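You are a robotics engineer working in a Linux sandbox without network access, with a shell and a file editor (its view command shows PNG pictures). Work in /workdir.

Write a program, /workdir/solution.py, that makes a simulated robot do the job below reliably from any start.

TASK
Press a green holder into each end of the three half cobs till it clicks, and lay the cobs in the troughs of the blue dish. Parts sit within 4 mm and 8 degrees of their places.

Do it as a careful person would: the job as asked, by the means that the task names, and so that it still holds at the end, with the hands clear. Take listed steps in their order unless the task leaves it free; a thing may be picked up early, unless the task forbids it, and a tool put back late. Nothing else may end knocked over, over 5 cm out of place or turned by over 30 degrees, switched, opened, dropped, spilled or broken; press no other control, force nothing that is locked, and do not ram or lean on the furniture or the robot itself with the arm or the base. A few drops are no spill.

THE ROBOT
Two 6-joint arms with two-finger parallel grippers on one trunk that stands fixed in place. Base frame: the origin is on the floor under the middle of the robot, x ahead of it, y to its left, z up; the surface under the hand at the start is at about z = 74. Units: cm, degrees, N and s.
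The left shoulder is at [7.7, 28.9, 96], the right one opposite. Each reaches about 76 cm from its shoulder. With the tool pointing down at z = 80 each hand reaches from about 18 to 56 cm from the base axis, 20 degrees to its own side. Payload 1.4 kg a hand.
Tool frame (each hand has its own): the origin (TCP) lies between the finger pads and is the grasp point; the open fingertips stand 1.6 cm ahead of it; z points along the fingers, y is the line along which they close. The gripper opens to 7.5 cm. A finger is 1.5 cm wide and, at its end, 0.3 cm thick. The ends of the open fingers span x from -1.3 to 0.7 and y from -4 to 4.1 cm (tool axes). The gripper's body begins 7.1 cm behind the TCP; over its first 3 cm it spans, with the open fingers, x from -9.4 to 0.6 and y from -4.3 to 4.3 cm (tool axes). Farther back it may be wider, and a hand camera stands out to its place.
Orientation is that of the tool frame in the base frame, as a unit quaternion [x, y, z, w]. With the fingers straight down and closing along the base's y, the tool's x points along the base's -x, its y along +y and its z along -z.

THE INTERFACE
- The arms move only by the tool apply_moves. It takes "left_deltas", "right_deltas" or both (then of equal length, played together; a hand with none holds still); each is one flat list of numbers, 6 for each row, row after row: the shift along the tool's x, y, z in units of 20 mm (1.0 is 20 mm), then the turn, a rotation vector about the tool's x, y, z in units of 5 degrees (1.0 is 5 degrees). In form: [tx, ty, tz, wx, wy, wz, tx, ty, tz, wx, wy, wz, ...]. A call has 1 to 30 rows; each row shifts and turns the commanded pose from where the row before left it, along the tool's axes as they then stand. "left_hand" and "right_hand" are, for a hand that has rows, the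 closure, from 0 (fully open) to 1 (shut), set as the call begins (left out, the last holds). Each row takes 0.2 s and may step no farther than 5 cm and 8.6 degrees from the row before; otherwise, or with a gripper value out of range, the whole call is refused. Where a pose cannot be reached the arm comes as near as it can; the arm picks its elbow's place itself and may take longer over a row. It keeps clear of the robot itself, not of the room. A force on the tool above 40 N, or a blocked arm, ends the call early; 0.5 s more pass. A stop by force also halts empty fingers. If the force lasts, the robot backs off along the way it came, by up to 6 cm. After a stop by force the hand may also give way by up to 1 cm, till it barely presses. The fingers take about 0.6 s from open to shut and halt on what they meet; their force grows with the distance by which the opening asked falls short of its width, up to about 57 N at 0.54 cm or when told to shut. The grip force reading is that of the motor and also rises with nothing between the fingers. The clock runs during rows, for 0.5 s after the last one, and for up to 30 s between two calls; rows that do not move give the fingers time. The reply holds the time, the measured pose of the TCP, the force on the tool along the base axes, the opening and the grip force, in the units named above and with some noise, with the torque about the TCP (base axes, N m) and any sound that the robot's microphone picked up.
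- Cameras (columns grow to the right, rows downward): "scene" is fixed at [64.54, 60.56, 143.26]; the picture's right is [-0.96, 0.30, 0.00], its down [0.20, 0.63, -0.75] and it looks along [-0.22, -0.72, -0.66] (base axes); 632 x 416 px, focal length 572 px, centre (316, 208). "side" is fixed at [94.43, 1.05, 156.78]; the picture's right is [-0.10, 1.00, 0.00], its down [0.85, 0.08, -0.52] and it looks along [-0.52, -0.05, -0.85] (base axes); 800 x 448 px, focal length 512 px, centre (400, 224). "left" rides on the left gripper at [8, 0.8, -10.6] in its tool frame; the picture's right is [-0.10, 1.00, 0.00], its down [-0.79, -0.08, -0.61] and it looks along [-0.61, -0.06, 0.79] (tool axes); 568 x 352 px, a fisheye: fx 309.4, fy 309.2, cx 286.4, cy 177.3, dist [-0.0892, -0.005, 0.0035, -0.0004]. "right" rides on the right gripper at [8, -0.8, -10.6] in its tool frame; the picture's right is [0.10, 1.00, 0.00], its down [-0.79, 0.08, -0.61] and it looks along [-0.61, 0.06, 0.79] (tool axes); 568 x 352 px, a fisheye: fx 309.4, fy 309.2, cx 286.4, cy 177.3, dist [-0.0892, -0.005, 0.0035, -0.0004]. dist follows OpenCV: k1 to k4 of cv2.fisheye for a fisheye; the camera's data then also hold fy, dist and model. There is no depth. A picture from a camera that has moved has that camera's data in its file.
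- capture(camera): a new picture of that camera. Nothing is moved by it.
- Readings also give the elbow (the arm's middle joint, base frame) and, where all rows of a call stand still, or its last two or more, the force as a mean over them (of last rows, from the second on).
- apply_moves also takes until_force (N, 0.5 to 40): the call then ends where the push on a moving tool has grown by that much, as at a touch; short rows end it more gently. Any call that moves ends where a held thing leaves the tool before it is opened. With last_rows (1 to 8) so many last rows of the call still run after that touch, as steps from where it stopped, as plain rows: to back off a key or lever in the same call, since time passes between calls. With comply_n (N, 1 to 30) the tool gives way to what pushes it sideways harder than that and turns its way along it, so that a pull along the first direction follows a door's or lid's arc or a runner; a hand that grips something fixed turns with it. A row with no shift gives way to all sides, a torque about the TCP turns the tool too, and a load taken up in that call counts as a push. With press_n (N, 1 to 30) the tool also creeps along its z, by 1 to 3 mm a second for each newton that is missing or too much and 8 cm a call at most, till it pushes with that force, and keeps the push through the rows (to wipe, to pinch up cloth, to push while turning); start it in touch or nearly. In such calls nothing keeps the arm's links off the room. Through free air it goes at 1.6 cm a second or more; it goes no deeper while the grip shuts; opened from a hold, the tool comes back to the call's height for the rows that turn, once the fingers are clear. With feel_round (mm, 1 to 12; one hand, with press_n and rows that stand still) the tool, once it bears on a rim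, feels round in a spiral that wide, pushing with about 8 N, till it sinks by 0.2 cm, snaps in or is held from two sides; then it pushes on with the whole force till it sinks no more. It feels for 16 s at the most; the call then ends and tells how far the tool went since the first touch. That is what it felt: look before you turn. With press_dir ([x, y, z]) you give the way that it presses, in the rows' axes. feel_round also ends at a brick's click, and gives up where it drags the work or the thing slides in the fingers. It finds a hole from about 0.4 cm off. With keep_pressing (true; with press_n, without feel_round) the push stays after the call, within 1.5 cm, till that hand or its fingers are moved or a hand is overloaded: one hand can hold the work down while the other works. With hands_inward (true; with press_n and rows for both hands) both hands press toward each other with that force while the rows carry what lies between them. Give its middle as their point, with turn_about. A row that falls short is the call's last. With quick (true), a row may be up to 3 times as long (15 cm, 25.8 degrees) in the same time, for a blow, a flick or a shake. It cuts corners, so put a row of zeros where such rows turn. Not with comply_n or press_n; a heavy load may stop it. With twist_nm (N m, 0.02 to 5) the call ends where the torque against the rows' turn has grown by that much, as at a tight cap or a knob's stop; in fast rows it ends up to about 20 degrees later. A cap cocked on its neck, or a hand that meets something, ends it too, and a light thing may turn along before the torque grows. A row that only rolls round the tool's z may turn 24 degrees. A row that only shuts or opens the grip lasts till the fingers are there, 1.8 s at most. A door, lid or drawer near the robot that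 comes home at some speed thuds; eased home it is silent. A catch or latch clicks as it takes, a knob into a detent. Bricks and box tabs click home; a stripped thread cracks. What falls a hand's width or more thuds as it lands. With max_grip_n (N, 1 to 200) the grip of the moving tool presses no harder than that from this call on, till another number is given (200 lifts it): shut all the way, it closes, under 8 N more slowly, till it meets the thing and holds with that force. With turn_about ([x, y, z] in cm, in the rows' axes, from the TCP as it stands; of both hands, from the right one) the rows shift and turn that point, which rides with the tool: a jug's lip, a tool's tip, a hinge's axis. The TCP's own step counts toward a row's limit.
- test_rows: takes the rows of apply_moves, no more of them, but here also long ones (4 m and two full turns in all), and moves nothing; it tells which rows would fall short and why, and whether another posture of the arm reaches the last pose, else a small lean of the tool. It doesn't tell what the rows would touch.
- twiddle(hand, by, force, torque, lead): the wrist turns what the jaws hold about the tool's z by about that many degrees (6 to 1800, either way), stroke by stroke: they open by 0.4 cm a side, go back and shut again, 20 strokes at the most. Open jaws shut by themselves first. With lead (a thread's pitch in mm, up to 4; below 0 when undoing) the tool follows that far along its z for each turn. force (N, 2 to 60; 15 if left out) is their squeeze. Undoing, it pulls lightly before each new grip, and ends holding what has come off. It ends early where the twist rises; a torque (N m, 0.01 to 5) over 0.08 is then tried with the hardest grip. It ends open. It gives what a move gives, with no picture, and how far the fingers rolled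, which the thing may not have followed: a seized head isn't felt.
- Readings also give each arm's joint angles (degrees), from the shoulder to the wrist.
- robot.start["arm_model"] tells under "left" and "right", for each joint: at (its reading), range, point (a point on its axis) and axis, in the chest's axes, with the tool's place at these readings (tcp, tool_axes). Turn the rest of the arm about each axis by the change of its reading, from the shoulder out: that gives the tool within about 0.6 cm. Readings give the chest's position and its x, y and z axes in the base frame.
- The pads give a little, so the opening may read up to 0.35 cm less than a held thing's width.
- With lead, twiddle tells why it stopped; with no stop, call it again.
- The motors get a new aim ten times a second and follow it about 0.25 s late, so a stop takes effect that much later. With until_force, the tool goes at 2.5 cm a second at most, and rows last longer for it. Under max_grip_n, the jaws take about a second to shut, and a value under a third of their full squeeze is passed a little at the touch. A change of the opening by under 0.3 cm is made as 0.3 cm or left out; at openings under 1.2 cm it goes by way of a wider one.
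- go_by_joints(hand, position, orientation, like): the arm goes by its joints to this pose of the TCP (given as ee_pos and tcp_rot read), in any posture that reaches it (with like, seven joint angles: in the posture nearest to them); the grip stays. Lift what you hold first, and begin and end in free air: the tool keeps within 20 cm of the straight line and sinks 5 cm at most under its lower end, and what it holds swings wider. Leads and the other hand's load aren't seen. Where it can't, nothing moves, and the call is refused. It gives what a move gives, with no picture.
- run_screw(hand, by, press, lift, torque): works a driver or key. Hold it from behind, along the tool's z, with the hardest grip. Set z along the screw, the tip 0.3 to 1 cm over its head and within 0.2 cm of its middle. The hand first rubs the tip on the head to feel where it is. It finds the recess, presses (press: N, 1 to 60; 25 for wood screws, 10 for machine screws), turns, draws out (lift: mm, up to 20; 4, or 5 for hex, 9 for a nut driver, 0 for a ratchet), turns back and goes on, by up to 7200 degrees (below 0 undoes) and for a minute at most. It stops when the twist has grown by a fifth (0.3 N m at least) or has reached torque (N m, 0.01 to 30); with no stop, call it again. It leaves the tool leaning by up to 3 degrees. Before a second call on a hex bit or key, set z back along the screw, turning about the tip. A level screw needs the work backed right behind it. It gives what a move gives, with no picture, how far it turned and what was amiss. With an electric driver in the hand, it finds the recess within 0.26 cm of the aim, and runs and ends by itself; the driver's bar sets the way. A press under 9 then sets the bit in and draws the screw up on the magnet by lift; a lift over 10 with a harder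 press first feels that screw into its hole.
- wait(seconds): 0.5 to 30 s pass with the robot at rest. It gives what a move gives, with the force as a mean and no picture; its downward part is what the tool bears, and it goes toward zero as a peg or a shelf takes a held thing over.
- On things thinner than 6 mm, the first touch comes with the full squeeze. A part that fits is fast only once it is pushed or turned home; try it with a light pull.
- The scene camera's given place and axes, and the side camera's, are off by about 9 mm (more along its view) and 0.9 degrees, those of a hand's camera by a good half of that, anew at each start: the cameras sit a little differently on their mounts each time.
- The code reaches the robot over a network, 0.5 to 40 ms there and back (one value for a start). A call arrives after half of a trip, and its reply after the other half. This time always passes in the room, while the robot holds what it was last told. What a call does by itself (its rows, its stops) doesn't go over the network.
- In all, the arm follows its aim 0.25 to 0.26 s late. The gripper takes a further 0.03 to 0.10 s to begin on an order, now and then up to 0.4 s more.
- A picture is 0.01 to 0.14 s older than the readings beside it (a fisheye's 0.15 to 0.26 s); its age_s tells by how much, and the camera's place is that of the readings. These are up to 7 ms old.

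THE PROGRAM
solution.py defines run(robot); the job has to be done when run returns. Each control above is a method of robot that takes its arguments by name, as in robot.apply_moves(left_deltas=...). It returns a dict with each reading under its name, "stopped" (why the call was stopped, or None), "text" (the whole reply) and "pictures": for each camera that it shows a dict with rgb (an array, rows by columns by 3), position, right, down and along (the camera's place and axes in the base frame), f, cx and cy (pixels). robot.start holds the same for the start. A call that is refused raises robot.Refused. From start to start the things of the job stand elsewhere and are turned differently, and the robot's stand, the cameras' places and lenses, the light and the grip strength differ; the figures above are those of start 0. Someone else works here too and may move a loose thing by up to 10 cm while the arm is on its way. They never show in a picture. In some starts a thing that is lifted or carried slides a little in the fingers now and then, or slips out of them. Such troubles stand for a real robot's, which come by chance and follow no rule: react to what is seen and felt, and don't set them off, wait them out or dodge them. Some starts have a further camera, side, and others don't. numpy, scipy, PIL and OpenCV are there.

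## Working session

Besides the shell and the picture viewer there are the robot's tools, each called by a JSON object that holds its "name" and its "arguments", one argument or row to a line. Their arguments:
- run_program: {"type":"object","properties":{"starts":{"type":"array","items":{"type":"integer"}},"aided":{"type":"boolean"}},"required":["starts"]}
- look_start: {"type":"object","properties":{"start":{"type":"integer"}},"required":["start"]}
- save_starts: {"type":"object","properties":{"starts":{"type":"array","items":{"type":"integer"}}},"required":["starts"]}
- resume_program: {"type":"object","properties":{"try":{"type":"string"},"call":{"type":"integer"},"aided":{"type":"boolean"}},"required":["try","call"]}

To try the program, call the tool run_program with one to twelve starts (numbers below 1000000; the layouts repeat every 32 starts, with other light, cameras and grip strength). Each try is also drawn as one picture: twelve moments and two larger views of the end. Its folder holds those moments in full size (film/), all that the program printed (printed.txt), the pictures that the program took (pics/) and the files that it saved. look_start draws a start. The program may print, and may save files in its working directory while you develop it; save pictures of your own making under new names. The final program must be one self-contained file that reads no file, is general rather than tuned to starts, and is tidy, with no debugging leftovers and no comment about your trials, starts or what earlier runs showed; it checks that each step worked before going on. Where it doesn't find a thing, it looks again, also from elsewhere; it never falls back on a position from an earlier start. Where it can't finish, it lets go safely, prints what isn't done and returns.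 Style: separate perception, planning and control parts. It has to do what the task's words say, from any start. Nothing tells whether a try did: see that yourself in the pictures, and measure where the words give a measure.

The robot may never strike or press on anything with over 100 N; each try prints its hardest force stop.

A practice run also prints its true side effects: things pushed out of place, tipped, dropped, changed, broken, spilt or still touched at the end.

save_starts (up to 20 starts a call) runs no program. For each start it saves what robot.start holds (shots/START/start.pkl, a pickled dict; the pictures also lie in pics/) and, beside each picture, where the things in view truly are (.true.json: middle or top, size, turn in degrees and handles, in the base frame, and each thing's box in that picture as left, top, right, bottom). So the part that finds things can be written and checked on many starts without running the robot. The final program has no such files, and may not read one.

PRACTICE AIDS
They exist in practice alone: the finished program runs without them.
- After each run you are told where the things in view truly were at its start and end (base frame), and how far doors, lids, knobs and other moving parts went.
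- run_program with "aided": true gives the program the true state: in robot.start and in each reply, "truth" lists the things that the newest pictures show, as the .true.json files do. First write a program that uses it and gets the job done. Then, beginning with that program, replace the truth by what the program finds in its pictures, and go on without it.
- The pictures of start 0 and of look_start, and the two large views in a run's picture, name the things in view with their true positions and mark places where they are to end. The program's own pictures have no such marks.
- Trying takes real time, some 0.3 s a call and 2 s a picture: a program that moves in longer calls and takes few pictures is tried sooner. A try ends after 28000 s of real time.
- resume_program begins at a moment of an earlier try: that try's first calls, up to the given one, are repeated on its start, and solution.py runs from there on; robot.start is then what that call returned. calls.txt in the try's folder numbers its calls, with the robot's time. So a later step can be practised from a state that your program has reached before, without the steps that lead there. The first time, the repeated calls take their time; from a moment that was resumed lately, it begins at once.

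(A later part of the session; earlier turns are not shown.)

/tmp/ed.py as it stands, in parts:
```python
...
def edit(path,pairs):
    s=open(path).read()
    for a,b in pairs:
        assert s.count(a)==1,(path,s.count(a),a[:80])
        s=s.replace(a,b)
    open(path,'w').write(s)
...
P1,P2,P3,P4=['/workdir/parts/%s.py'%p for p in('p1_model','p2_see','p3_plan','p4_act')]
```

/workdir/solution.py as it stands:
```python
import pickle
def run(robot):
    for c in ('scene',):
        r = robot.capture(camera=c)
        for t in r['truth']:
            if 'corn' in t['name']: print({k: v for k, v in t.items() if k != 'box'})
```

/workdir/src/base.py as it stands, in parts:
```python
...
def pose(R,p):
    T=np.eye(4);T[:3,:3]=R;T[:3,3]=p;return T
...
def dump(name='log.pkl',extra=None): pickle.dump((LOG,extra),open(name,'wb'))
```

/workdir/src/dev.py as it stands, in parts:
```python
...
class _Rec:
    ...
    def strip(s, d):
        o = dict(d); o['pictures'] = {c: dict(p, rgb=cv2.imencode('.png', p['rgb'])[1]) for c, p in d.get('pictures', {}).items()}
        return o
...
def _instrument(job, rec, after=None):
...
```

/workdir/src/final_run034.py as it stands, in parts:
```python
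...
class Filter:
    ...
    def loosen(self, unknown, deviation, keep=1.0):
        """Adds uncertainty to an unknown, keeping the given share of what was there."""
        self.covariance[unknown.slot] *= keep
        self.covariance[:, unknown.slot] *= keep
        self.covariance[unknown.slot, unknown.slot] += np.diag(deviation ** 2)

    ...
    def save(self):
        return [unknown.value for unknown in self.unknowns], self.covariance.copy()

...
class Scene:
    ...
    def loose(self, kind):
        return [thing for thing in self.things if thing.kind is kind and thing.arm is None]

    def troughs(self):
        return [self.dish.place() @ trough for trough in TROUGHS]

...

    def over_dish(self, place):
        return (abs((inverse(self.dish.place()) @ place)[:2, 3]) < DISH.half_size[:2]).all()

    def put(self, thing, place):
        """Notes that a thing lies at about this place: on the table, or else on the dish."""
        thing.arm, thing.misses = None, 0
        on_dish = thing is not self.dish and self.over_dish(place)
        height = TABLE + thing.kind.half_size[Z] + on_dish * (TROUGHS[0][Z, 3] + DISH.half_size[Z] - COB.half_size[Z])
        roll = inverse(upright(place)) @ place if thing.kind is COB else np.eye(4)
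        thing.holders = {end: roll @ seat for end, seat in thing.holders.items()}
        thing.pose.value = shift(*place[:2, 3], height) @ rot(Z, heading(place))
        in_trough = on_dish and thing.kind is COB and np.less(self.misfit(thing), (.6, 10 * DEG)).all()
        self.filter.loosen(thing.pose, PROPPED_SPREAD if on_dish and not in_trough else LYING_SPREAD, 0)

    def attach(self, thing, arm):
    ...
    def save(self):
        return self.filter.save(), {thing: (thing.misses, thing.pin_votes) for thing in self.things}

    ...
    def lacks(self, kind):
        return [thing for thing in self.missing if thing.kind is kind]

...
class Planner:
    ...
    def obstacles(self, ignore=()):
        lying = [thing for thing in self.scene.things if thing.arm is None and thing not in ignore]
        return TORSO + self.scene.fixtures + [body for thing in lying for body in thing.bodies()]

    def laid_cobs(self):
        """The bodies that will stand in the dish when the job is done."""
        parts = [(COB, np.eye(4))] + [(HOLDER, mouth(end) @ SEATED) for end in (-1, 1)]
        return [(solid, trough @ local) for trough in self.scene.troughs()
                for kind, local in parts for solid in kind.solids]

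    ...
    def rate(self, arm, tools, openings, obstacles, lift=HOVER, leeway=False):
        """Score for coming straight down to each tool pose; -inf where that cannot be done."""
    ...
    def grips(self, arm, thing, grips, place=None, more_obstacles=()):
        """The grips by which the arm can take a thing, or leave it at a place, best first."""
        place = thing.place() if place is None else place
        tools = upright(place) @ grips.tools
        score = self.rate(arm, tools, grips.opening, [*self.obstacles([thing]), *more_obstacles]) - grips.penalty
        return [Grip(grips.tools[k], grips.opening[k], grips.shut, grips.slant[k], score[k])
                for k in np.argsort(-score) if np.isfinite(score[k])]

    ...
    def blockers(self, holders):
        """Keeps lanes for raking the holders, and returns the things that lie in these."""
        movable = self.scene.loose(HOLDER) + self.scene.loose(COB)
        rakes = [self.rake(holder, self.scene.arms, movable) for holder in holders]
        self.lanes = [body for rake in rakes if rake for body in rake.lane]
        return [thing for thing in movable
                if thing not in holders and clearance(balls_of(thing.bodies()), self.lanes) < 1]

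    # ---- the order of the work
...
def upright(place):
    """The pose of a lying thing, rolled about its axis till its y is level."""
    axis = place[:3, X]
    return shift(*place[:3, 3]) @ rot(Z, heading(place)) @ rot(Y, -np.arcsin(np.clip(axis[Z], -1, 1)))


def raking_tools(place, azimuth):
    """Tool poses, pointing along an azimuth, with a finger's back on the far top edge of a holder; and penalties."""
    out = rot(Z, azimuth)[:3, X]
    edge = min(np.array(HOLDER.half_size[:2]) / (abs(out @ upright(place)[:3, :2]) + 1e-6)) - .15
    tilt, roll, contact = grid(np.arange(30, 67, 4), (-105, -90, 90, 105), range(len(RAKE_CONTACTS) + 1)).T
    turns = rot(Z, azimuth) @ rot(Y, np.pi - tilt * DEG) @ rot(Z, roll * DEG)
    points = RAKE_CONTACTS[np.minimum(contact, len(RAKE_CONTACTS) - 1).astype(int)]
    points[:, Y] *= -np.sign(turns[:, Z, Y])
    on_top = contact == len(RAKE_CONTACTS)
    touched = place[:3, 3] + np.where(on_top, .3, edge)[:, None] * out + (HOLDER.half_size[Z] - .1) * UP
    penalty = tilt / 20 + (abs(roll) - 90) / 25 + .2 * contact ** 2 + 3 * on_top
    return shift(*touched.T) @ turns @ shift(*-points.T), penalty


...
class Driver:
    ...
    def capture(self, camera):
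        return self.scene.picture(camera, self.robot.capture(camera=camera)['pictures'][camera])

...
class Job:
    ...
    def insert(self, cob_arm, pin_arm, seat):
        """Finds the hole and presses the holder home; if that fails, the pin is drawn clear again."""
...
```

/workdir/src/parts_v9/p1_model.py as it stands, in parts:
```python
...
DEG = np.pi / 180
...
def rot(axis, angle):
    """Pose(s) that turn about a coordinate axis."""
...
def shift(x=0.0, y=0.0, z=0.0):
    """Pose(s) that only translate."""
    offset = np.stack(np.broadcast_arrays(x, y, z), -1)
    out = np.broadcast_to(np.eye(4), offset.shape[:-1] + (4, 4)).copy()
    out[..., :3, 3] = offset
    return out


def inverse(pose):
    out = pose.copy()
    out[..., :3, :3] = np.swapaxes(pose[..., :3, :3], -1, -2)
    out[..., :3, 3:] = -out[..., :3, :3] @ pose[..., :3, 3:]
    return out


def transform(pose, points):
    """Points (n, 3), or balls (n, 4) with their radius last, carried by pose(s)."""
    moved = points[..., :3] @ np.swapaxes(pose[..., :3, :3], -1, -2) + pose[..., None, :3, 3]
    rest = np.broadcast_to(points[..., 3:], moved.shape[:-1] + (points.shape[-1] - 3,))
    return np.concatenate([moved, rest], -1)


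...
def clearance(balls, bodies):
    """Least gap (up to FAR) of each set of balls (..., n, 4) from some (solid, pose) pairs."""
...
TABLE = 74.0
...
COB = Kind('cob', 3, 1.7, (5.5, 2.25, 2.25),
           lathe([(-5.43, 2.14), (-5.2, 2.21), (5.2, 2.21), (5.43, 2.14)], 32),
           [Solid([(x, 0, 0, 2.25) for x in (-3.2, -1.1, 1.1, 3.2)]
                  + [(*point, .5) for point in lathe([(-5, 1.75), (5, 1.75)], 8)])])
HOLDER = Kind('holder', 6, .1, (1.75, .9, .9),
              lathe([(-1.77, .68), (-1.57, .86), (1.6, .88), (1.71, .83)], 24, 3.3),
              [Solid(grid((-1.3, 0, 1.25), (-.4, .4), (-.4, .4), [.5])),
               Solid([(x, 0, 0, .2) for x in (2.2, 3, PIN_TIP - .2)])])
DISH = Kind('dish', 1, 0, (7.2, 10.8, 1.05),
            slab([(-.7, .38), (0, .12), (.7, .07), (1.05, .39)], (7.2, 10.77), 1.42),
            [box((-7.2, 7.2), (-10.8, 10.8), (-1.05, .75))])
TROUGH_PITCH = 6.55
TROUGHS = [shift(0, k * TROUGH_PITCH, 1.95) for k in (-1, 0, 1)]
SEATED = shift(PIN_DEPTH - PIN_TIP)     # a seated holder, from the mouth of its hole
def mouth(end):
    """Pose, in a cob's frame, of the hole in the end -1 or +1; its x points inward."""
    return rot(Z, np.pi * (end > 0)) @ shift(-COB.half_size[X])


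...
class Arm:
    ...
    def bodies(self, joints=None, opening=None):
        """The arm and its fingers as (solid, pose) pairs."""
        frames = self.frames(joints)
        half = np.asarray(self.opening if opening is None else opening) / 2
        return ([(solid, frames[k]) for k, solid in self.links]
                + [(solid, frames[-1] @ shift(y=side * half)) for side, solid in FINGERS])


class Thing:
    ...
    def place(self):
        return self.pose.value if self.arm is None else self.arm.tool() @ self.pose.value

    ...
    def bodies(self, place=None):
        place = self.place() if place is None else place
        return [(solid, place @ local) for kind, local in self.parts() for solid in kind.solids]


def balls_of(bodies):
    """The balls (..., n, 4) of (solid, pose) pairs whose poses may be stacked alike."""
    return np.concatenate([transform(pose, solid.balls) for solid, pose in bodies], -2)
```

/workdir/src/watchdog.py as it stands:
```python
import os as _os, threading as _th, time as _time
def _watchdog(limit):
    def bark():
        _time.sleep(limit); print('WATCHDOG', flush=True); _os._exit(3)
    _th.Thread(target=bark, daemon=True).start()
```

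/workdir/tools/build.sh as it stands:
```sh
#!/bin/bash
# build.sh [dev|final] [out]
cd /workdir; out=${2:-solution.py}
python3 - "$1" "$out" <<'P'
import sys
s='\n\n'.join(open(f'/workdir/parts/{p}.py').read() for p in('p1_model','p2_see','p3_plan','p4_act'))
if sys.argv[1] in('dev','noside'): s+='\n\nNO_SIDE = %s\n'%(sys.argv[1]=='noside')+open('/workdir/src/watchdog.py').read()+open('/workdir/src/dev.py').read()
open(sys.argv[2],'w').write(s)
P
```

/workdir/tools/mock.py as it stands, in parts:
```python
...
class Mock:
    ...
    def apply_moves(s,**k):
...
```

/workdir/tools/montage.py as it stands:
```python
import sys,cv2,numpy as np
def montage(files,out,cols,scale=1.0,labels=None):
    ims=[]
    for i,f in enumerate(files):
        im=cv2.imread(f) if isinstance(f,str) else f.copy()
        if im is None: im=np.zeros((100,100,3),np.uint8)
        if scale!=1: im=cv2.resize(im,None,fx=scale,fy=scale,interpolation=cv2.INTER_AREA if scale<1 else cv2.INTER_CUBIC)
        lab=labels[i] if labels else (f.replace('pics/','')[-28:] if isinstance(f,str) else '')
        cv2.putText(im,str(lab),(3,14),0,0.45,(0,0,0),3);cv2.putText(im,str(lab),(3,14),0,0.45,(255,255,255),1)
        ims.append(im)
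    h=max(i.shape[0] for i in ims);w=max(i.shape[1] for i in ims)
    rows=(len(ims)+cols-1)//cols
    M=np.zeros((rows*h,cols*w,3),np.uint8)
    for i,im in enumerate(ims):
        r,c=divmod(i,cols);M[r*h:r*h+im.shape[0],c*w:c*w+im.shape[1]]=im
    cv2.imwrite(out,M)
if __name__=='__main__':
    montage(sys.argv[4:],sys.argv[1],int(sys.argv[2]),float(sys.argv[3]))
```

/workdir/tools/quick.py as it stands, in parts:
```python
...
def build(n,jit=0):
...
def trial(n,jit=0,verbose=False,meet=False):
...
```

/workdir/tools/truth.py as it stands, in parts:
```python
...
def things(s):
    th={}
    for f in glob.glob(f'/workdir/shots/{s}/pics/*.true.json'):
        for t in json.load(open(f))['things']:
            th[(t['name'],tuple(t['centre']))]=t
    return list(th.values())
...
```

```bash
cd /workdir && cp src/final_run034.py solution.py && cat > /tmp/ends.txt <<'E'
1032|53.3 -5.2 -135|48.7 -0.5 -135 53.4 -5.2 -135 58.0 -9.9 -135|62.3 -5.5 57.7 -0.8 49.0 -9.6 44.3 -4.9 53.6 -14.3 53.1 3.9
1033|56.1 -1.9 -131|51.0 2.5 -131 61.0 -6.2 -130 56.2 -1.8 50|47.0 -2.2 60.2 3.0 55.0 7.2 52.1 -6.5 57.0 -10.9 65.0 -1.5
1034|53.4 -2.3 -132|48.6 2.1 -132 58.4 -6.8 -132 53.3 -2.4 49|54.2 -11.4 62.5 -2.2 57.4 2.3 49.1 -7.0 52.8 6.7 44.5 -2.6
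1035|50.0 -8.7 -133|50.0 -8.6 -133 54.5 -13.4 47 45.2 -4.0 47|50.3 -17.9 45.8 -13.1 58.8 -8.8 40.9 -8.6 54.3 -4.0 49.4 0.5
1036|49.4 -7.0 -134|44.8 -2.3 46 54.1 -11.6 -134 49.4 -6.8 -134|53.8 -2.4 45.1 -11.3 40.5 -6.8 58.4 -7.2 49.8 -16.1 49.2 2.1
1040|48.4 -10.1 -134|43.5 -5.6 -134 53.2 -14.6 -134 48.5 -10.1 -134|57.5 -10.1 52.8 -5.6 39.2 -10.0 44.2 -14.5 48.9 -19.0 47.8 -1.1
1041|52.4 -4.8 -145|52.4 -4.7 35 56.1 -10.2 -145 48.7 0.6 35|51.0 -13.7 43.6 -2.9 61.2 -6.7 57.5 -1.2 53.8 4.1 47.3 -8.3
1042|46.1 32.8 -92|46.2 32.8 -92 52.7 32.6 88 39.6 33.0 -92|39.8 39.2 46.4 39.0 39.4 26.8 52.9 38.8 52.4 26.4 46.0 26.6
1043|54.2 -3.1 -136|54.3 -3.1 -136 58.8 -7.9 -136 49.6 1.5 -136|54.4 -12.2 63.3 -3.6 58.8 1.2 45.1 -2.8 49.9 -7.4 54.1 5.9
1045|51.6 -3.7 -133|51.6 -3.6 -133 56.5 -8.2 -133 46.9 1.0 47|60.8 -3.7 47.3 -8.1 55.8 0.9 42.6 -3.6 52.3 -12.8 51.2 5.5
1046|46.3 39.0 -90|53.0 38.8 -90 39.8 39.1 -90 46.3 39.0 90|39.8 32.9 46.4 32.8 39.8 45.3 46.3 45.2 53.0 32.5 53.0 45.0
1047|53.7 -10.6 -134|49.0 -6.0 46 53.6 -10.6 46 58.2 -15.2 46|44.7 -10.5 53.9 -19.7 57.9 -6.1 49.3 -15.1 62.5 -10.8 53.3 -1.5
1048|53.3 -5.3 -137|53.4 -5.3 44 57.8 -10.1 -137 48.9 -0.6 43|62.3 -5.8 53.2 -14.3 53.4 3.7 57.9 -1.0 48.9 -9.6 44.4 -4.8
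1049|55.4 -0.9 -139|59.4 -6.0 -139 51.0 4.0 -139 55.4 -1.0 -139|60.1 3.1 64.1 -1.9 54.7 -10.0 46.3 -0.1 55.7 8.0 50.7 -5.0
1051|57.3 1.6 -144|57.2 1.5 36 61.3 -3.8 -145 53.4 6.9 -145|62.2 5.2 48.3 3.3 66.4 -0.2 58.5 10.5 52.2 -2.1 56.2 -7.4
1052|56.2 -1.3 -129|51.0 2.7 -129 56.3 -1.3 51 61.3 -5.4 51|65.2 -0.6 57.4 -10.3 60.2 3.5 47.1 -2.2 52.4 -6.2 54.9 7.5
1053|54.9 -3.3 -138|50.5 1.5 42 59.4 -8.2 -138 54.8 -3.4 -138|64.0 -4.1 54.7 -12.3 59.4 0.8 55.0 5.7 50.2 -7.6 45.9 -2.7
1054|51.3 -3.0 -133|51.3 -2.9 -133 56.1 -7.5 -133 46.7 1.6 -133|55.6 1.6 60.4 -3.0 47.1 -7.5 50.9 6.2 51.9 -12.0 42.5 -3.0
1055|40.5 43.1 -90|47.1 43.0 -91 33.9 43.2 -90 40.5 43.1 -90|33.9 37.0 40.5 49.3 34.0 49.4 40.5 36.9 47.0 36.8 47.2 49.2
E
python3 - <<'P'
import numpy as np
np.set_printoptions(precision=2,suppress=True)
A=[]
for l in open('/tmp/ends.txt'):
    n,d,c,h=[np.array(p.split(),float) for p in l.split('|')];c=c.reshape(3,3);h=h.reshape(-1,2)
    a=np.radians(d[2]);R=np.array([[np.cos(a),np.sin(a)],[-np.sin(a),np.cos(a)]]);L=(np.r_[c[:,:2],h]-d[:2])@R.T;k=np.round(L[:,1]/6.55)
    e=np.array([L[k==j,0].mean() for j in(-1,0,1)]);A.append(e);print(int(n[0]),e,'yaw %.1f'%np.degrees((e[2]-e[0])/13.1))
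A=np.array(A);print(A.mean(0),A.std(0))
P
cat tools/ends.py | head -40; tail -4 runs/035_start1049/log.txt;  tail -3 runs/035_start1035/log.txt; cat tools/quick.py | head -30; cat tools/ed.py
```

```text
1032 [-0.07 -0.05  0.02] yaw 0.4
1033 [ 0.03 -0.14  0.03] yaw 0.0
1034 [-0.06  0.14  0.02] yaw 0.3
1035 [-0.12 -0.12  0.32] yaw 1.9
1036 [-0.18 -0.14  0.07] yaw 1.1
1040 [ 0.14 -0.09 -0.12] yaw -1.2
1041 [-0.07 -0.04  0.07] yaw 0.6
1042 [ 0.03 -0.   -0.03] yaw -0.2
1043 [ 0.09 -0.1   0.  ] yaw -0.4
1045 [-0.21 -0.05 -0.05] yaw 0.7
1046 [-0.1   0.    0.23] yaw 1.5
1047 [-0.04  0.07  0.21] yaw 1.1
1048 [-0.01 -0.07 -0.02] yaw -0.0
1049 [0.13 0.04 0.31] yaw 0.8
1051 [ 0.04  0.12 -0.06] yaw -0.4
1052 [ 0.19 -0.04  0.  ] yaw -0.8
1053 [ 0.08  0.14 -0.04] yaw -0.5
1054 [-0.23 -0.07 -0.01] yaw 1.0
1055 [-0.1  0.   0.1] yaw 0.9
[-0.02 -0.02  0.06] [0.12 0.09 0.12]
"""ends.py RUN: judges the end state of aided tries from the last truth in their records."""
import sys,glob,pickle,numpy as np
def judge(T):
    d=[t for t in T if t['name']=='corn dish'];C=[t for t in T if t['name']=='half corn cob'];H=[t for t in T if t['name']=='corn holder']
    if not d: return 'no dish in view'
    a=np.radians(d[0]['yaw']);R=np.array([[np.cos(a),np.sin(a)],[-np.sin(a),np.cos(a)]]);out=[]
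    for c in C:
        l=R@(np.array(c['centre'][:2])-d[0]['centre'][:2]);l[1]-=6.55*np.clip(round(l[1]/6.55),-1,1);ang=(c['yaw']-d[0]['yaw']+90)%180-90
        h=sorted(np.linalg.norm(np.array(x['centre'])-c['centre']) for x in H)[:2]
        out.append('(%.2f %.2f %.0f° z%.1f h %s)'%(*l,ang,c['centre'][2],' '.join('%.2f'%x for x in h)))
    return ' '.join(out)
if __name__=='__main__':
    for f in sorted(glob.glob(f'/workdir/runs/{sys.argv[1]}_start*/rec.pkl')):
        L=pickle.load(open(f,'rb'));T=max((r[2].get('truth',[]) for r in L[-5:]),key=len);print(f.split('/')[-2],judge(T))
   lying 504 cob m0.99   true-est [ 0.42  0.16 -0.1 ] misfit 0.10 0.2
505 t809 review
   fits 0.14 0.14 0.23
Done.
418 t677 review
   fits 0.07 0.14 0.02
Done.
"""Planning only: perfect perception and control.  quick.py N.. [-v] [-m (real meetings)] [-jK (jitter seed)]"""
import os
os.environ['OMP_NUM_THREADS']=os.environ['OPENBLAS_NUM_THREADS']='1'
from lib import *
load(('p1_model','p2_see','p3_plan','p4_act'),globals());cv2.setNumThreads(1)
from truth import things as truth_things
KIND={'corn dish':DISH,'half corn cob':COB,'corn holder':HOLDER}
f=lambda t:'%s%s%s@%.0f'%(t.kind.name[0],len(t.holders) or '',t.place()[:2,3].round(1),heading(t.place())/DEG)
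def build(n,jit=0):
    st=pickle.load(open(f'/workdir/shots/{n%32}/start.pkl','rb'));job=Job(type('R',(),dict(start=st))());sc=job.scene;tr=truth_things(n%32);r=job.r=np.random.default_rng(n+100*jit)
    J=shift(*r.normal(size=2)*.5) if jit else np.eye(4)
    for k in(DISH,COB,HOLDER):
        for t in tr:
            if KIND.get(t['name']) is k:
                T=J@shift(*t['centre'][:2],TABLE+k.half_size[2])@rot(Z,(t['yaw']+180*(k is HOLDER))*DEG);th=sc.lacks(k)[0];sc.missing.remove(th);sc.things.append(th);sc.put(th,T@shift(-1.1) if k is HOLDER else T)
    assert not sc.missing
    if jit:
        for a in sc.arms: a.zero.value=r.normal(size=6)*ZERO_SPREAD
    D=sc.dish.place()[:2,3];L=[t for t in tr if t['name']=='leaflet' and np.linalg.norm(t['centre'][:2]-D)<35]
    sc.map_patch();sc.wall_off(J@shift(*L[0]['centre'][:2],74)@rot(Z,L[0]['yaw']*DEG)@shift(y=-9.65) if L else sc.dish_ahead()@shift(y=13.5))
    for a in sc.arms: a.readings=rest(a)-a.error(rest(a));job.driver.take_over(a,a.readings)
    job.surveyed=True;return job
def trial(n,jit=0,verbose=False,meet=False):
    import io,contextlib,traceback
    job=build(n,jit);sc,dr,r=job.scene,job.driver,job.r;log=[];t0=time.time()
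    def play(corners,pace=0,**o):
        for a in corners:
            q=dr.goals[a]
            for _ in range(3): a.readings=q-a.error(a.readings)
            dr.aims[a]=a.readings
import sys
def edit(path,pairs):
    s=open(path).read()
    for a,b in pairs:
        assert s.count(a)==1,(path,s.count(a),a[:80])
        s=s.replace(a,b)
    open(path,'w').write(s)
def between(path,start,end,new):
    s=open(path).read();assert s.count(start)==1,(start,s.count(start));i=s.index(start);j=s.index(end,i+1) if end else len(s)
    open(path,'w').write(s[:i]+new+s[j:])
P1,P2,P3,P4=['/workdir/parts/%s.py'%p for p in('p1_model','p2_see','p3_plan','p4_act')]
```

```bash
cd /workdir && export OMP_NUM_THREADS=1 && nproc && sed -n 30,80p tools/quick.py && cat tools/lib.py && (time timeout 550 python3 tools/quick.py $(seq 0 31) > /tmp/q_before.txt) 2>&1 | grep real; cat /tmp/q_before.txt | cut -c1-150
```

```text
1
            dr.aims[a]=a.readings
        for a in sc.arms:
            if a.name+'_hand' in o: a.opening=7.5*(1-o[a.name+'_hand'])
        return ''
    dr.play=play;job.check_lying=job.check_held=lambda *a:None;job.insert=lambda *a:True;dr.capture=sc.observe=lambda *a:None
    at=sc.attach
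    def attach(t,a): a.opening=2*t.kind.half_size[1]-.08;at(t,a)
    sc.attach=attach
    def hunt():
        sc.things+=sc.missing;sc.missing=[]
    job.hunt=hunt
    drag=job.rake
    def d(h,*a):
        P=h.place()
        if not drag(h,*a): return False
        Q=h.place();s=r.uniform(.7,1.1);sc.put(h,shift(*(P+(Q-P)*s)[:3,3])@rot(Z,heading(P)+r.normal()*.2));log.append('dr')
        if verbose: print('rake',P[:2,3].round(1),f(h),'%.0fs'%(time.time()-t0))
        return True
    job.rake=d
    for h in sc.loose(HOLDER): h.pin_votes=3
    if not meet:
        def press(c,p): e=1 if -1 in c.load.holders else -1;sc.join(c.load,e,mouth(e)@SEATED,p);p.opening=3.2
        job.press=press
    for name in('take','press','lay','set_aside','carry'):
        def wrap(fn,name):
            def g(*a,**k):
                log.append(name[:2]+''.join(x.name[0].upper() for x in a if isinstance(x,Arm))[:1]+''.join(x.kind.name[0] for x in a if isinstance(x,Thing)))
                if verbose: print(name,*[x.name if isinstance(x,Arm) else f(x) if isinstance(x,Thing) else 'slant%.0f sc%.1f'%(x.slant,x.score) if isinstance(x,Grip) else x[:2,3].round(1) if name=='carry' else '' for x in a],'%.0fs'%(time.time()-t0),flush=True)
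                return fn(*a,**k)
            return g
        setattr(job,name,wrap(getattr(job,name),name))
    fo=dr.follow;W=[]
    def follow(a,c,o=None):
        if a.load:
            P=(a.tool(np.concatenate([np.linspace(p,q,8) for p,q in zip([a.joints(),*c],c)]))@a.load.pose.value)[:,:3,3];out=sc.outside(P,sc.patch).max()
            if out>3 or P[:,2].max()>94: W.append('%s%s:%s%.0f/%.0f'%(log[-1][:3],a.name[0],a.load.kind.name[0],out,P[:,2].max()-74))
        return fo(a,c,o)
    dr.follow=follow
    buf=io.StringIO()
    try:
        with contextlib.redirect_stdout(sys.stdout if verbose else buf): job.run()
    except Exception: traceback.print_exc()
    good=sum(sc.is_done(c) for c in sc.loose(COB))==3;T=[l.replace('Trouble: ','') for l in buf.getvalue().split('\n') if l.startswith('Tr')]
    print(n,'OK' if good else 'FAIL','%.0fs'%(time.time()-t0),{k:sum(l.startswith(k) and l.endswith(e) for l in log) for k,e in(('dr',''),('ca',''),('se',''))},'cobs',*[l[2] for l in log if l[:2]=='ta' and l[-1]=='c'],{x:T.count(x) for x in T},*W,flush=True)
    if not good: print('    ',*map(f,sc.things),flush=True)
    return job
if __name__=='__main__':
    jit=[int(a[2:]) for a in sys.argv if a[:2]=='-j']
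    for n in [int(a) for a in sys.argv[1:] if a.isdigit()]: trial(n,*jit[:1],verbose='-v' in sys.argv,meet='-m' in sys.argv)
import sys,pickle,time,json,glob,os
sys.path.insert(0,'/workdir/tools')
def load(parts=('p1_model','p2_see','p3_plan'),g=None):
    for p in parts:
        f=f'/workdir/parts/{p}.py';exec(compile(open(f).read(),f,'exec'),g)
load(g=globals())
np.set_printoptions(precision=2,suppress=True,linewidth=200)
from montage import montage
KIND={'corn dish':DISH,'half corn cob':COB,'corn holder':HOLDER}
def true_things(tr):
    out=[]
    for t in tr:
        if t['name'] in KIND:
            k=KIND[t['name']];T=shift(*t['centre'])@rot(Z,(t['yaw']+180*(k is HOLDER))*DEG)
            out.append((k,T@shift(-1.1) if k is HOLDER else T))
    return out
def compare(sc,tr):
    tt=true_things(tr);A=[];B=[]
    for t in sc.things:
        T=min((T for k,T in tt if k is t.kind),key=lambda T:np.linalg.norm((T-t.place())[:3,3]));A.append(t.place());B.append(T)
    A,B=np.array(A),np.array(B);a,b=A[:,:2,3],B[:,:2,3];ca,cb=a.mean(0),b.mean(0);za=(a-ca)@[1,1j];zb=(b-cb)@[1,1j];th=np.angle((zb*za.conj()).sum())
    e=abs(za*np.exp(1j*th)-zb);per=np.array([360 if t.kind is HOLDER else 180 for t in sc.things]);dy=((heading(B)-heading(A)-th)/DEG+per/2)%per-per/2
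    return cb-ca,th/DEG,e,dy
def draw(sc,p,rgb,S=2):
    im=cv2.resize(np.ascontiguousarray((255*(rgb[...,::-1]/255.)**.75).astype(np.uint8)),None,fx=S,fy=S,interpolation=cv2.INTER_CUBIC)
    _,tools=sc.place_robot(p)
    for thing,kind,place,slopes,screen in sc.marks(p,tools):
        c=p.contour(kind,place)
        if c is None: continue
        local,u,n,_=c;vis=p.within(u)&on_outline(kind,local)&~hidden(p.pose[:3,3],transform(place,local),screen,.12);off,ok=p.edges(kind,u,n,3)
        for a,v,o,k in zip(u,vis,off,ok):
            if v: cv2.circle(im,tuple(((a+.5)*S-.5).round().astype(int)),1,(255,0,255) if k and abs(o)<1.5 else (0,0,255),-1)
        if kind is HOLDER: cv2.drawMarker(im,tuple(((p.pixels(transform(place,np.array([[PIN_TIP,0,0]])))[0]+.5)*S-.5).clip(-9,9999).round().astype(int)),(255,255,0),0,7)
    return im
real	7m56.397s
0 OK 15s {'dr': 2, 'ca': 6, 'se': 0} cobs L R R L {}
1 OK 10s {'dr': 1, 'ca': 2, 'se': 0} cobs R R L {}
2 OK 16s {'dr': 2, 'ca': 6, 'se': 0} cobs L R R R {}
3 OK 18s {'dr': 2, 'ca': 5, 'se': 0} cobs L L R R L {}
4 OK 16s {'dr': 1, 'ca': 5, 'se': 0} cobs R R L {}
5 OK 10s {'dr': 1, 'ca': 6, 'se': 0} cobs L R R L {}
6 OK 15s {'dr': 2, 'ca': 6, 'se': 0} cobs L R R R {}
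7 OK 13s {'dr': 1, 'ca': 4, 'se': 0} cobs R R L {}
8 OK 9s {'dr': 0, 'ca': 5, 'se': 0} cobs R R L {}
9 OK 7s {'dr': 1, 'ca': 4, 'se': 0} cobs R R L {}
10 OK 12s {'dr': 1, 'ca': 5, 'se': 0} cobs R R L {}
11 OK 12s {'dr': 0, 'ca': 3, 'se': 0} cobs R L L R {}
12 OK 10s {'dr': 0, 'ca': 5, 'se': 0} cobs R R L {}
13 OK 9s {'dr': 0, 'ca': 6, 'se': 0} cobs L L L {}
14 OK 8s {'dr': 0, 'ca': 6, 'se': 0} cobs L L L {}
15 OK 35s {'dr': 3, 'ca': 8, 'se': 1} cobs R R L L R {}
16 OK 8s {'dr': 0, 'ca': 4, 'se': 0} cobs R R L {}
17 OK 11s {'dr': 1, 'ca': 6, 'se': 0} cobs L R R L {}
18 OK 9s {'dr': 0, 'ca': 6, 'se': 0} cobs L L L {}
19 OK 11s {'dr': 2, 'ca': 4, 'se': 0} cobs L R L R {}
20 OK 27s {'dr': 2, 'ca': 9, 'se': 2} cobs L R R L L {}
21 OK 14s {'dr': 1, 'ca': 5, 'se': 0} cobs R R L {}
22 OK 8s {'dr': 0, 'ca': 6, 'se': 0} cobs L L L {}
23 OK 23s {'dr': 1, 'ca': 6, 'se': 1} cobs R R L L {}
24 OK 23s {'dr': 1, 'ca': 7, 'se': 0} cobs L R R L {} caLl:h4/27 taRl:c4/15
25 OK 19s {'dr': 2, 'ca': 5, 'se': 0} cobs L R R L {}
26 OK 23s {'dr': 3, 'ca': 9, 'se': 2} cobs L L L R R L L {} taRl:c14/13
27 OK 12s {'dr': 1, 'ca': 6, 'se': 1} cobs L R R L R {}
28 OK 21s {'dr': 2, 'ca': 6, 'se': 0} cobs L L R R L {}
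29 OK 25s {'dr': 1, 'ca': 6, 'se': 0} cobs R R L {}
30 OK 7s {'dr': 0, 'ca': 4, 'se': 0} cobs R R L {}
31 OK 10s {'dr': 0, 'ca': 7, 'se': 0} cobs L L L L {}
```

```bash
cd /workdir && export OMP_NUM_THREADS=1 && sed -n 1,94p parts/p1_model.py | grep -n "^def \|^[A-Z]" && python3 - <<'P'
import sys;sys.path.insert(0,'tools')
from ed import *
edit(P3,[
('''        """The bodies that will stand in the dish when the job is done."""
        parts = [(COB, np.eye(4))] + [(HOLDER, mouth(end) @ SEATED) for end in (-1, 1)]
''','''        """The bodies that will stand in the dish when the job is done, with some play along the troughs."""
        parts = [(COB, np.eye(4))] + [(HOLDER, mouth(end) @ SEATED @ shift(-.5)) for end in (-1, 1)]
'''),
('''        tools = upright(place) @ grips.tools
        score = self.rate(arm, tools, grips.opening, [*self.obstacles([thing]), *more_obstacles]) - grips.penalty
        return''','''        obstacles = [*self.obstacles([thing]), *more_obstacles]
        if thing.kind is HOLDER and is_covered(thing, place, obstacles):
            return []
        tools = upright(place) @ grips.tools
        score = self.rate(arm, tools, grips.opening, obstacles)
        able = np.isfinite(score)
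        shut = np.full(able.sum(), 2 * thing.kind.half_size[Y])
        score[able] = np.minimum(score[able], self.rate(arm, tools[able], shut, obstacles))
        score -= grips.penalty
        return'''),
('''        """Keeps lanes for raking the holders, and returns the things that lie in these."""''',
 '''        """Keeps lanes for raking the holders, and returns the things that lie in these or hang over the holders."""'''),
('''        return [thing for thing in movable
                if thing not in holders and clearance(balls_of(thing.bodies()), self.lanes) < 1]
''','''        needed = self.lanes + [body for holder in holders for body in holder.bodies(shift(z=2) @ holder.place())]
        return [thing for thing in movable if thing not in holders and clearance(balls_of(thing.bodies()), needed) < 1]
'''),
('''def raking_tools(place, azimuth):''','''def is_covered(thing, place, obstacles):
    """Whether a thing that is lifted from a place would catch under one of the obstacles."""
    gaps = clearance(balls_of(thing.bodies(shift(z=np.arange(4.0)) @ place)), obstacles)
    return gaps[1:].min() < min(gaps[0] - .1, .3)


def raking_tools(place, azimuth):'''),
])
edit(P1,[('''TROUGH_PITCH = 6.55
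''','''RIM_HEIGHT = 1.7        # of the dish's edge above the table, between its notches and its top
TROUGH_PITCH = 6.55
''')])
edit(P2,[
('''    def over_dish(self, place):
        return (abs((inverse(self.dish.place()) @ place)[:2, 3]) < DISH.half_size[:2]).all()
''','''    def above_dish(self, points):
        return (abs(transform(inverse(self.dish.place()), points)[..., :2]) < DISH.half_size[:2]).all(-1)

    def over_dish(self, place):
        return self.above_dish(place[None, :3, 3])[0]

    def lean_on_rim(self, cob):
        """Tilts a cob that lies beside the dish so that no part of it cuts the rim; False if none does."""
        poses = cob.place() @ rot(Y, np.radians(np.arange(-24, 25, 2)))
        balls = balls_of(cob.bodies(poses))
        rises = (TABLE + RIM_HEIGHT * self.above_dish(balls[..., :3]) + balls[..., 3] - balls[..., Z]).max(-1)
        leans = rises.min() > .15
        if leans:
            cob.pose.value = shift(z=rises.min()) @ poses[rises.argmin()]
        return leans
'''),
('''on the table, or else on the dish."""''','''on the table, on the dish, or leaning on its rim."""'''),
('''        self.filter.loosen(thing.pose, PROPPED_SPREAD if on_dish and not in_trough else LYING_SPREAD, 0)
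''','''        propped = not in_trough if on_dish else thing.kind is COB and self.lean_on_rim(thing)
        self.filter.loosen(thing.pose, PROPPED_SPREAD if propped else LYING_SPREAD, 0)
'''),
])
P
sed -n 1,94p parts/p1_model.py | sed -n '/^def transform/,/^def [a-z_]*(/p' | head -12
cat > /tmp/t1.py <<'P'
import sys;sys.path.insert(0,'/workdir/tools')
from quick import *
def state(job,cobs,holders,dish=(60.6,3.6,-140)):
    sc=job.scene;sc.put(sc.dish,shift(*dish[:2])@rot(Z,dish[2]*DEG))
    for c,(x,y,a,n) in zip(sc.loose(COB),cobs):
        c.holders={e:mouth(e)@SEATED for e in(-1,1)[:n]};sc.put(c,shift(x,y)@rot(Z,a*DEG))
    H=sc.loose(HOLDER)
    for h in H[len(holders):]: sc.things.remove(h)
    for h,(x,y,a) in zip(H,holders): sc.put(h,shift(x,y)@rot(Z,(a+180)*DEG)@shift(-1.1))
job=build(26);sc=job.scene
state(job,[(64.8,-1.5,-141,2),(43.9,10.5,-143,0),(46.8,-1.8,52,2)],[(51.5,-9.5,120)],(57,1.9,-124))
for c in sc.loose(COB): print(c.place()[:3,3],np.degrees(np.arcsin(c.place()[2,0])))
import quick
def b(n,jit=0):
    job=build(n,jit);state(job,[(64.8,-1.5,-141,2),(43.9,10.5,-143,0),(56.4,8.8,40,2)],[(66.1,15.8,-147),(51.5,-9.5,120)]);return job
quick.build=b
trial(26,verbose=True)
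P
timeout 300 python3 /tmp/t1.py
```

```text
3:One hand holds a cob while the other presses the holders in.  Every picture refines the places
5:The parts are: models, perception, planning and control.  Units: cm, radians, N.
17:DEG = np.pi / 180
18:X, Y, Z = 0, 1, 2
19:UP = np.array([0, 0, 1.0])
30:def rot(axis, angle):
41:def shift(x=0.0, y=0.0, z=0.0):
49:def inverse(pose):
56:def transform(pose, points):
63:def from_step(step):
70:def to_step(pose):
74:def adjoint(pose):
80:def unit(vector):
84:def heading(pose):
88:def grid(*axes):
93:FACES = unit(np.array([d for d in grid(*[(-1, 0, 1)] * 3) if d.any()] + [(0, 1, .2), (0, -1, .2)]))
94:FAR = 4.0
def transform(pose, points):
    """Points (n, 3), or balls (n, 4) with their radius last, carried by pose(s)."""
    moved = points[..., :3] @ np.swapaxes(pose[..., :3, :3], -1, -2) + pose[..., None, :3, 3]
    rest = np.broadcast_to(points[..., 3:], moved.shape[:-1] + (points.shape[-1] - 3,))
    return np.concatenate([moved, rest], -1)


def from_step(step):
[64.8 -1.5 77. ] 0.0
[43.9  10.5  76.25] 0.0
[46.8  -1.8  77.28] 12.000000000000002
rake [65.2 15.2] h[58.2 21.9]@-2 1s
take left h[51.  -8.5]@-60 slant34 sc2.9 2s
take right c[43.9 10.5]@-143 slant30 sc2.6 2s
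press right left 2s
take left h[58.2 21.9]@-2 slant20 sc3.2 2s
press right left 2s
lay right 2s
set_aside right 2s
carry right [42.8 11.1] 3s
take left c2[42.8 11.1]@-120 slant36 sc3.0 3s
lay left 3s
Done.
26 OK 3s {'dr': 1, 'ca': 1, 'se': 1} cobs R L {}
```

```bash
cd /workdir && export OMP_NUM_THREADS=1 && (timeout 1500 python3 tools/quick.py $(seq 0 31) > /tmp/q_after.txt 2>&1 &) ; tools/build.sh dev && cat >> solution.py <<'P'


def run(robot):
    """Practice only: takes over in the middle of an earlier try."""
    _watchdog(2400)
    r = robot.wait(seconds=.5)
    if r['left_opening'] < 2.5:
        q = Rotation.from_quat(r['left_tcp_rot']).as_matrix().T
        down = np.r_[q @ (0, 0, -.5), 0, 0, 0]
        robot.apply_moves(left_deltas=list(np.tile(down, 4)))
        robot.apply_moves(left_deltas=[0.] * 18, left_hand=.5)
        robot.apply_moves(left_deltas=list(np.tile(-2 * down, 5)))
    robot.apply_moves(left_deltas=[0.] * 24, right_deltas=[0.] * 24, left_hand=0, right_hand=0)
    start = dict(robot.wait(seconds=.5))
    shots = {c: robot.capture(camera=c) for c in ('left', 'right', 'side', 'scene')}
    start['pictures'] = {c: s['pictures'][c] for c, s in shots.items()}
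    truth = [t for s in shots.values() for t in s['truth']]
    rec = _Rec(robot); rec.start = start; rec.last = start; rec.log = [('start', {}, rec.strip(start))]
    job = Job(rec); sc = job.scene
    job.driver.adrift = set(sc.arms)
    cobs = {tuple(t['centre']) for t in truth if t['name'] == 'half corn cob'}
    pins = np.array([t['centre'] for t in truth if t['name'] == 'corn holder'])
    for cob, c in zip(sc.lacks(COB), cobs):
        cob.pose.value = shift(*c[:2])
        if abs(c[0] - 43.9) > .5:
            cob.holders = {e: mouth(e) @ SEATED for e in (-1, 1)}
    del sc.missing[-4:]
    sc.prior = sc.filter.save()
    _instrument(job, rec)
    import contextlib
    with open('log.txt', 'w', buffering=1) as f, contextlib.redirect_stdout(f):
        try: job.run()
        except Exception: print('CRASH', _tb.format_exc())
    print([l[:70] for l in open('log.txt') if l[:5] in ('Troub', 'Done.', 'Not d', 'CRASH')][:8])
    _pk.dump(rec.log, open('rec.pkl', 'wb'))
P
sed -n '370,395p' runs/034_start1050/calls.txt | tr '\n' ';'
```

```text
370 626.0 s apply_moves;371 626.0 s capture;372 629.4 s apply_moves;373 629.5 s capture;374 631.5 s apply_moves;375 632.7 s apply_moves;376 633.8 s apply_moves;377 634.9 s apply_moves;378 636.1 s apply_moves;379 637.2 s apply_moves;380 639.1 s apply_moves;381 641.3 s apply_moves;382 643.2 s apply_moves;383 645.0 s apply_moves;384 646.1 s apply_moves;385 647.2 s apply_moves;386 648.4 s apply_moves;387 649.5 s apply_moves;388 650.7 s apply_moves;389 652.2 s apply_moves;390 654.4 s apply_moves;391 654.4 s capture;392 660.5 s apply_moves;393 660.5 s capture;394 660.6 s capture;395 662.6 s apply_moves;
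```

{"name": "resume_program", "arguments": {
  "try": "034_start1050",
  "call": 391,
  "aided": true
}}

```text
start 1050: the program ran to its end; ended at 1427 s after 641 calls; force stops 0; side effects: cob is still touched; picture: runs/038_start1050/film.png
truly, at the start (base frame, cm): corn dish middle [60.7, 3.5, 75.0], turned -140.0 degrees; half corn cob middle [61.7, 26.1, 76.2], turned -155.0 degrees; half corn cob middle [48.4, 18.4, 76.2], turned -148.0 degrees; half corn cob middle [34.1, -2.4, 76.2], turned 44.0 degrees; corn holder middle [73.5, 22.1, 74.9], turned -102.0 degrees; corn holder middle [69.1, 16.1, 74.9], turned -24.0 degrees; corn holder middle [75.2, 9.8, 74.9], turned -146.0 degrees; corn holder middle [47.4, -5.4, 74.9], turned -30.0 degrees; corn holder middle [43.4, -19.8, 74.9], turned -5.0 degrees; corn holder middle [57.7, -10.9, 74.9], turned 88.0 degrees; crooked bamboo piece middle [26.7, -13.4, 75.0], turned -45.0 degrees; hooked bamboo piece middle [17.5, -16.8, 75.0], turned -131.0 degrees; tee bamboo piece middle [24.0, -25.2, 75.0], turned -47.0 degrees; zigzag bamboo piece middle [34.9, -22.8, 75.0], turned -133.0 degrees; thick bamboo piece middle [32.2, -33.3, 75.0], turned 41.0 degrees; iron frame middle [18.0, -40.7, 74.9], turned -135.0 degrees
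truly, at the end (base frame, cm): corn dish middle [61.6, 3.7, 75.0], turned -144.0 degrees; half corn cob middle [65.4, -1.6, 77.0], turned -145.0 degrees; half corn cob middle [61.2, 3.7, 81.2], turned -160.0 degrees; half corn cob middle [58.1, 9.4, 76.9], turned 37.0 degrees; corn holder middle [70.5, 1.9, 76.9], turned -55.0 degrees; corn holder middle [60.2, -5.2, 76.9], turned -56.0 degrees; corn holder middle [66.1, 15.8, 74.9], turned -147.0 degrees; corn holder middle [53.1, 5.7, 76.9], turned 127.0 degrees; corn holder middle [63.1, 13.1, 76.9], turned -53.0 degrees; corn holder middle [45.3, 0.9, 74.9], turned -61.0 degrees; leaflet middle [76.1, -13.9, 87.3], turned -135.0 degrees; zigzag bamboo piece middle [34.9, -22.8, 75.0], turned -133.0 degrees; crooked bamboo piece middle [26.7, -13.4, 75.0], turned -45.0 degrees; tee bamboo piece middle [24.0, -25.2, 75.0], turned -47.0 degrees; hooked bamboo piece middle [17.5, -16.8, 75.0], turned -131.0 degrees
['Trouble: the dish was not found\n', 'Trouble: the views of the parts do not agree\n', 'Trouble: the dish was not found\n', 'Trouble: out of reach, approached as far as the arm can: row 5 (row 5:', 'Trouble: it found no way there; nothing moved\n', 'Trouble: it found no way there; nothing moved\n', 'Trouble: the right arm did not get to where it was sent\n', 'Trouble: it found no way there; nothing moved\n']
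```

{"name": "resume_program", "arguments": {
  "try": "034_start1050",
  "call": 458,
  "aided": true
}}

```text
start 1050: the program ran to its end; ended at 1238 s after 259 calls; force stops 0; side effects: none; picture: runs/039_start1050/film.png
truly, at the start (base frame, cm): corn dish middle [60.7, 3.5, 75.0], turned -140.0 degrees; half corn cob middle [61.7, 26.1, 76.2], turned -155.0 degrees; half corn cob middle [48.4, 18.4, 76.2], turned -148.0 degrees; half corn cob middle [34.1, -2.4, 76.2], turned 44.0 degrees; corn holder middle [73.5, 22.1, 74.9], turned -102.0 degrees; corn holder middle [69.1, 16.1, 74.9], turned -24.0 degrees; corn holder middle [75.2, 9.8, 74.9], turned -146.0 degrees; corn holder middle [47.4, -5.4, 74.9], turned -30.0 degrees; corn holder middle [43.4, -19.8, 74.9], turned -5.0 degrees; corn holder middle [57.7, -10.9, 74.9], turned 88.0 degrees; crooked bamboo piece middle [26.7, -13.4, 75.0], turned -45.0 degrees; hooked bamboo piece middle [17.5, -16.8, 75.0], turned -131.0 degrees; tee bamboo piece middle [24.0, -25.2, 75.0], turned -47.0 degrees; zigzag bamboo piece middle [34.9, -22.8, 75.0], turned -133.0 degrees; thick bamboo piece middle [32.2, -33.3, 75.0], turned 41.0 degrees; iron frame middle [18.0, -40.7, 74.9], turned -135.0 degrees
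truly, at the end (base frame, cm): corn dish middle [57.0, 1.9, 75.0], turned -124.0 degrees; half corn cob middle [62.5, -1.9, 76.9], turned -125.0 degrees; half corn cob middle [56.9, 1.7, 76.9], turned -125.0 degrees; half corn cob middle [51.7, 5.6, 76.9], turned 56.0 degrees; corn holder middle [66.1, 3.2, 76.9], turned -35.0 degrees; corn holder middle [58.9, -7.0, 76.9], turned -35.0 degrees; corn holder middle [60.5, 6.8, 76.9], turned 145.0 degrees; corn holder middle [48.2, 0.5, 76.9], turned 146.0 degrees; corn holder middle [55.2, 10.8, 76.9], turned -34.0 degrees; corn holder middle [53.3, -3.4, 76.9], turned -35.0 degrees; thick bamboo piece middle [32.2, -33.3, 75.0], turned 41.0 degrees; zigzag bamboo piece middle [34.9, -22.8, 75.0], turned -133.0 degrees; tee bamboo piece middle [24.0, -25.2, 75.0], turned -47.0 degrees; crooked bamboo piece middle [26.7, -13.4, 75.0], turned -45.0 degrees; leaflet middle [33.7, -56.3, 87.3], turned -135.0 degrees; iron frame middle [18.0, -40.7, 74.9], turned -135.0 degrees
['Trouble: the views of the parts do not agree\n', 'Trouble: the views of the parts do not agree\n', 'Done.\n']
```

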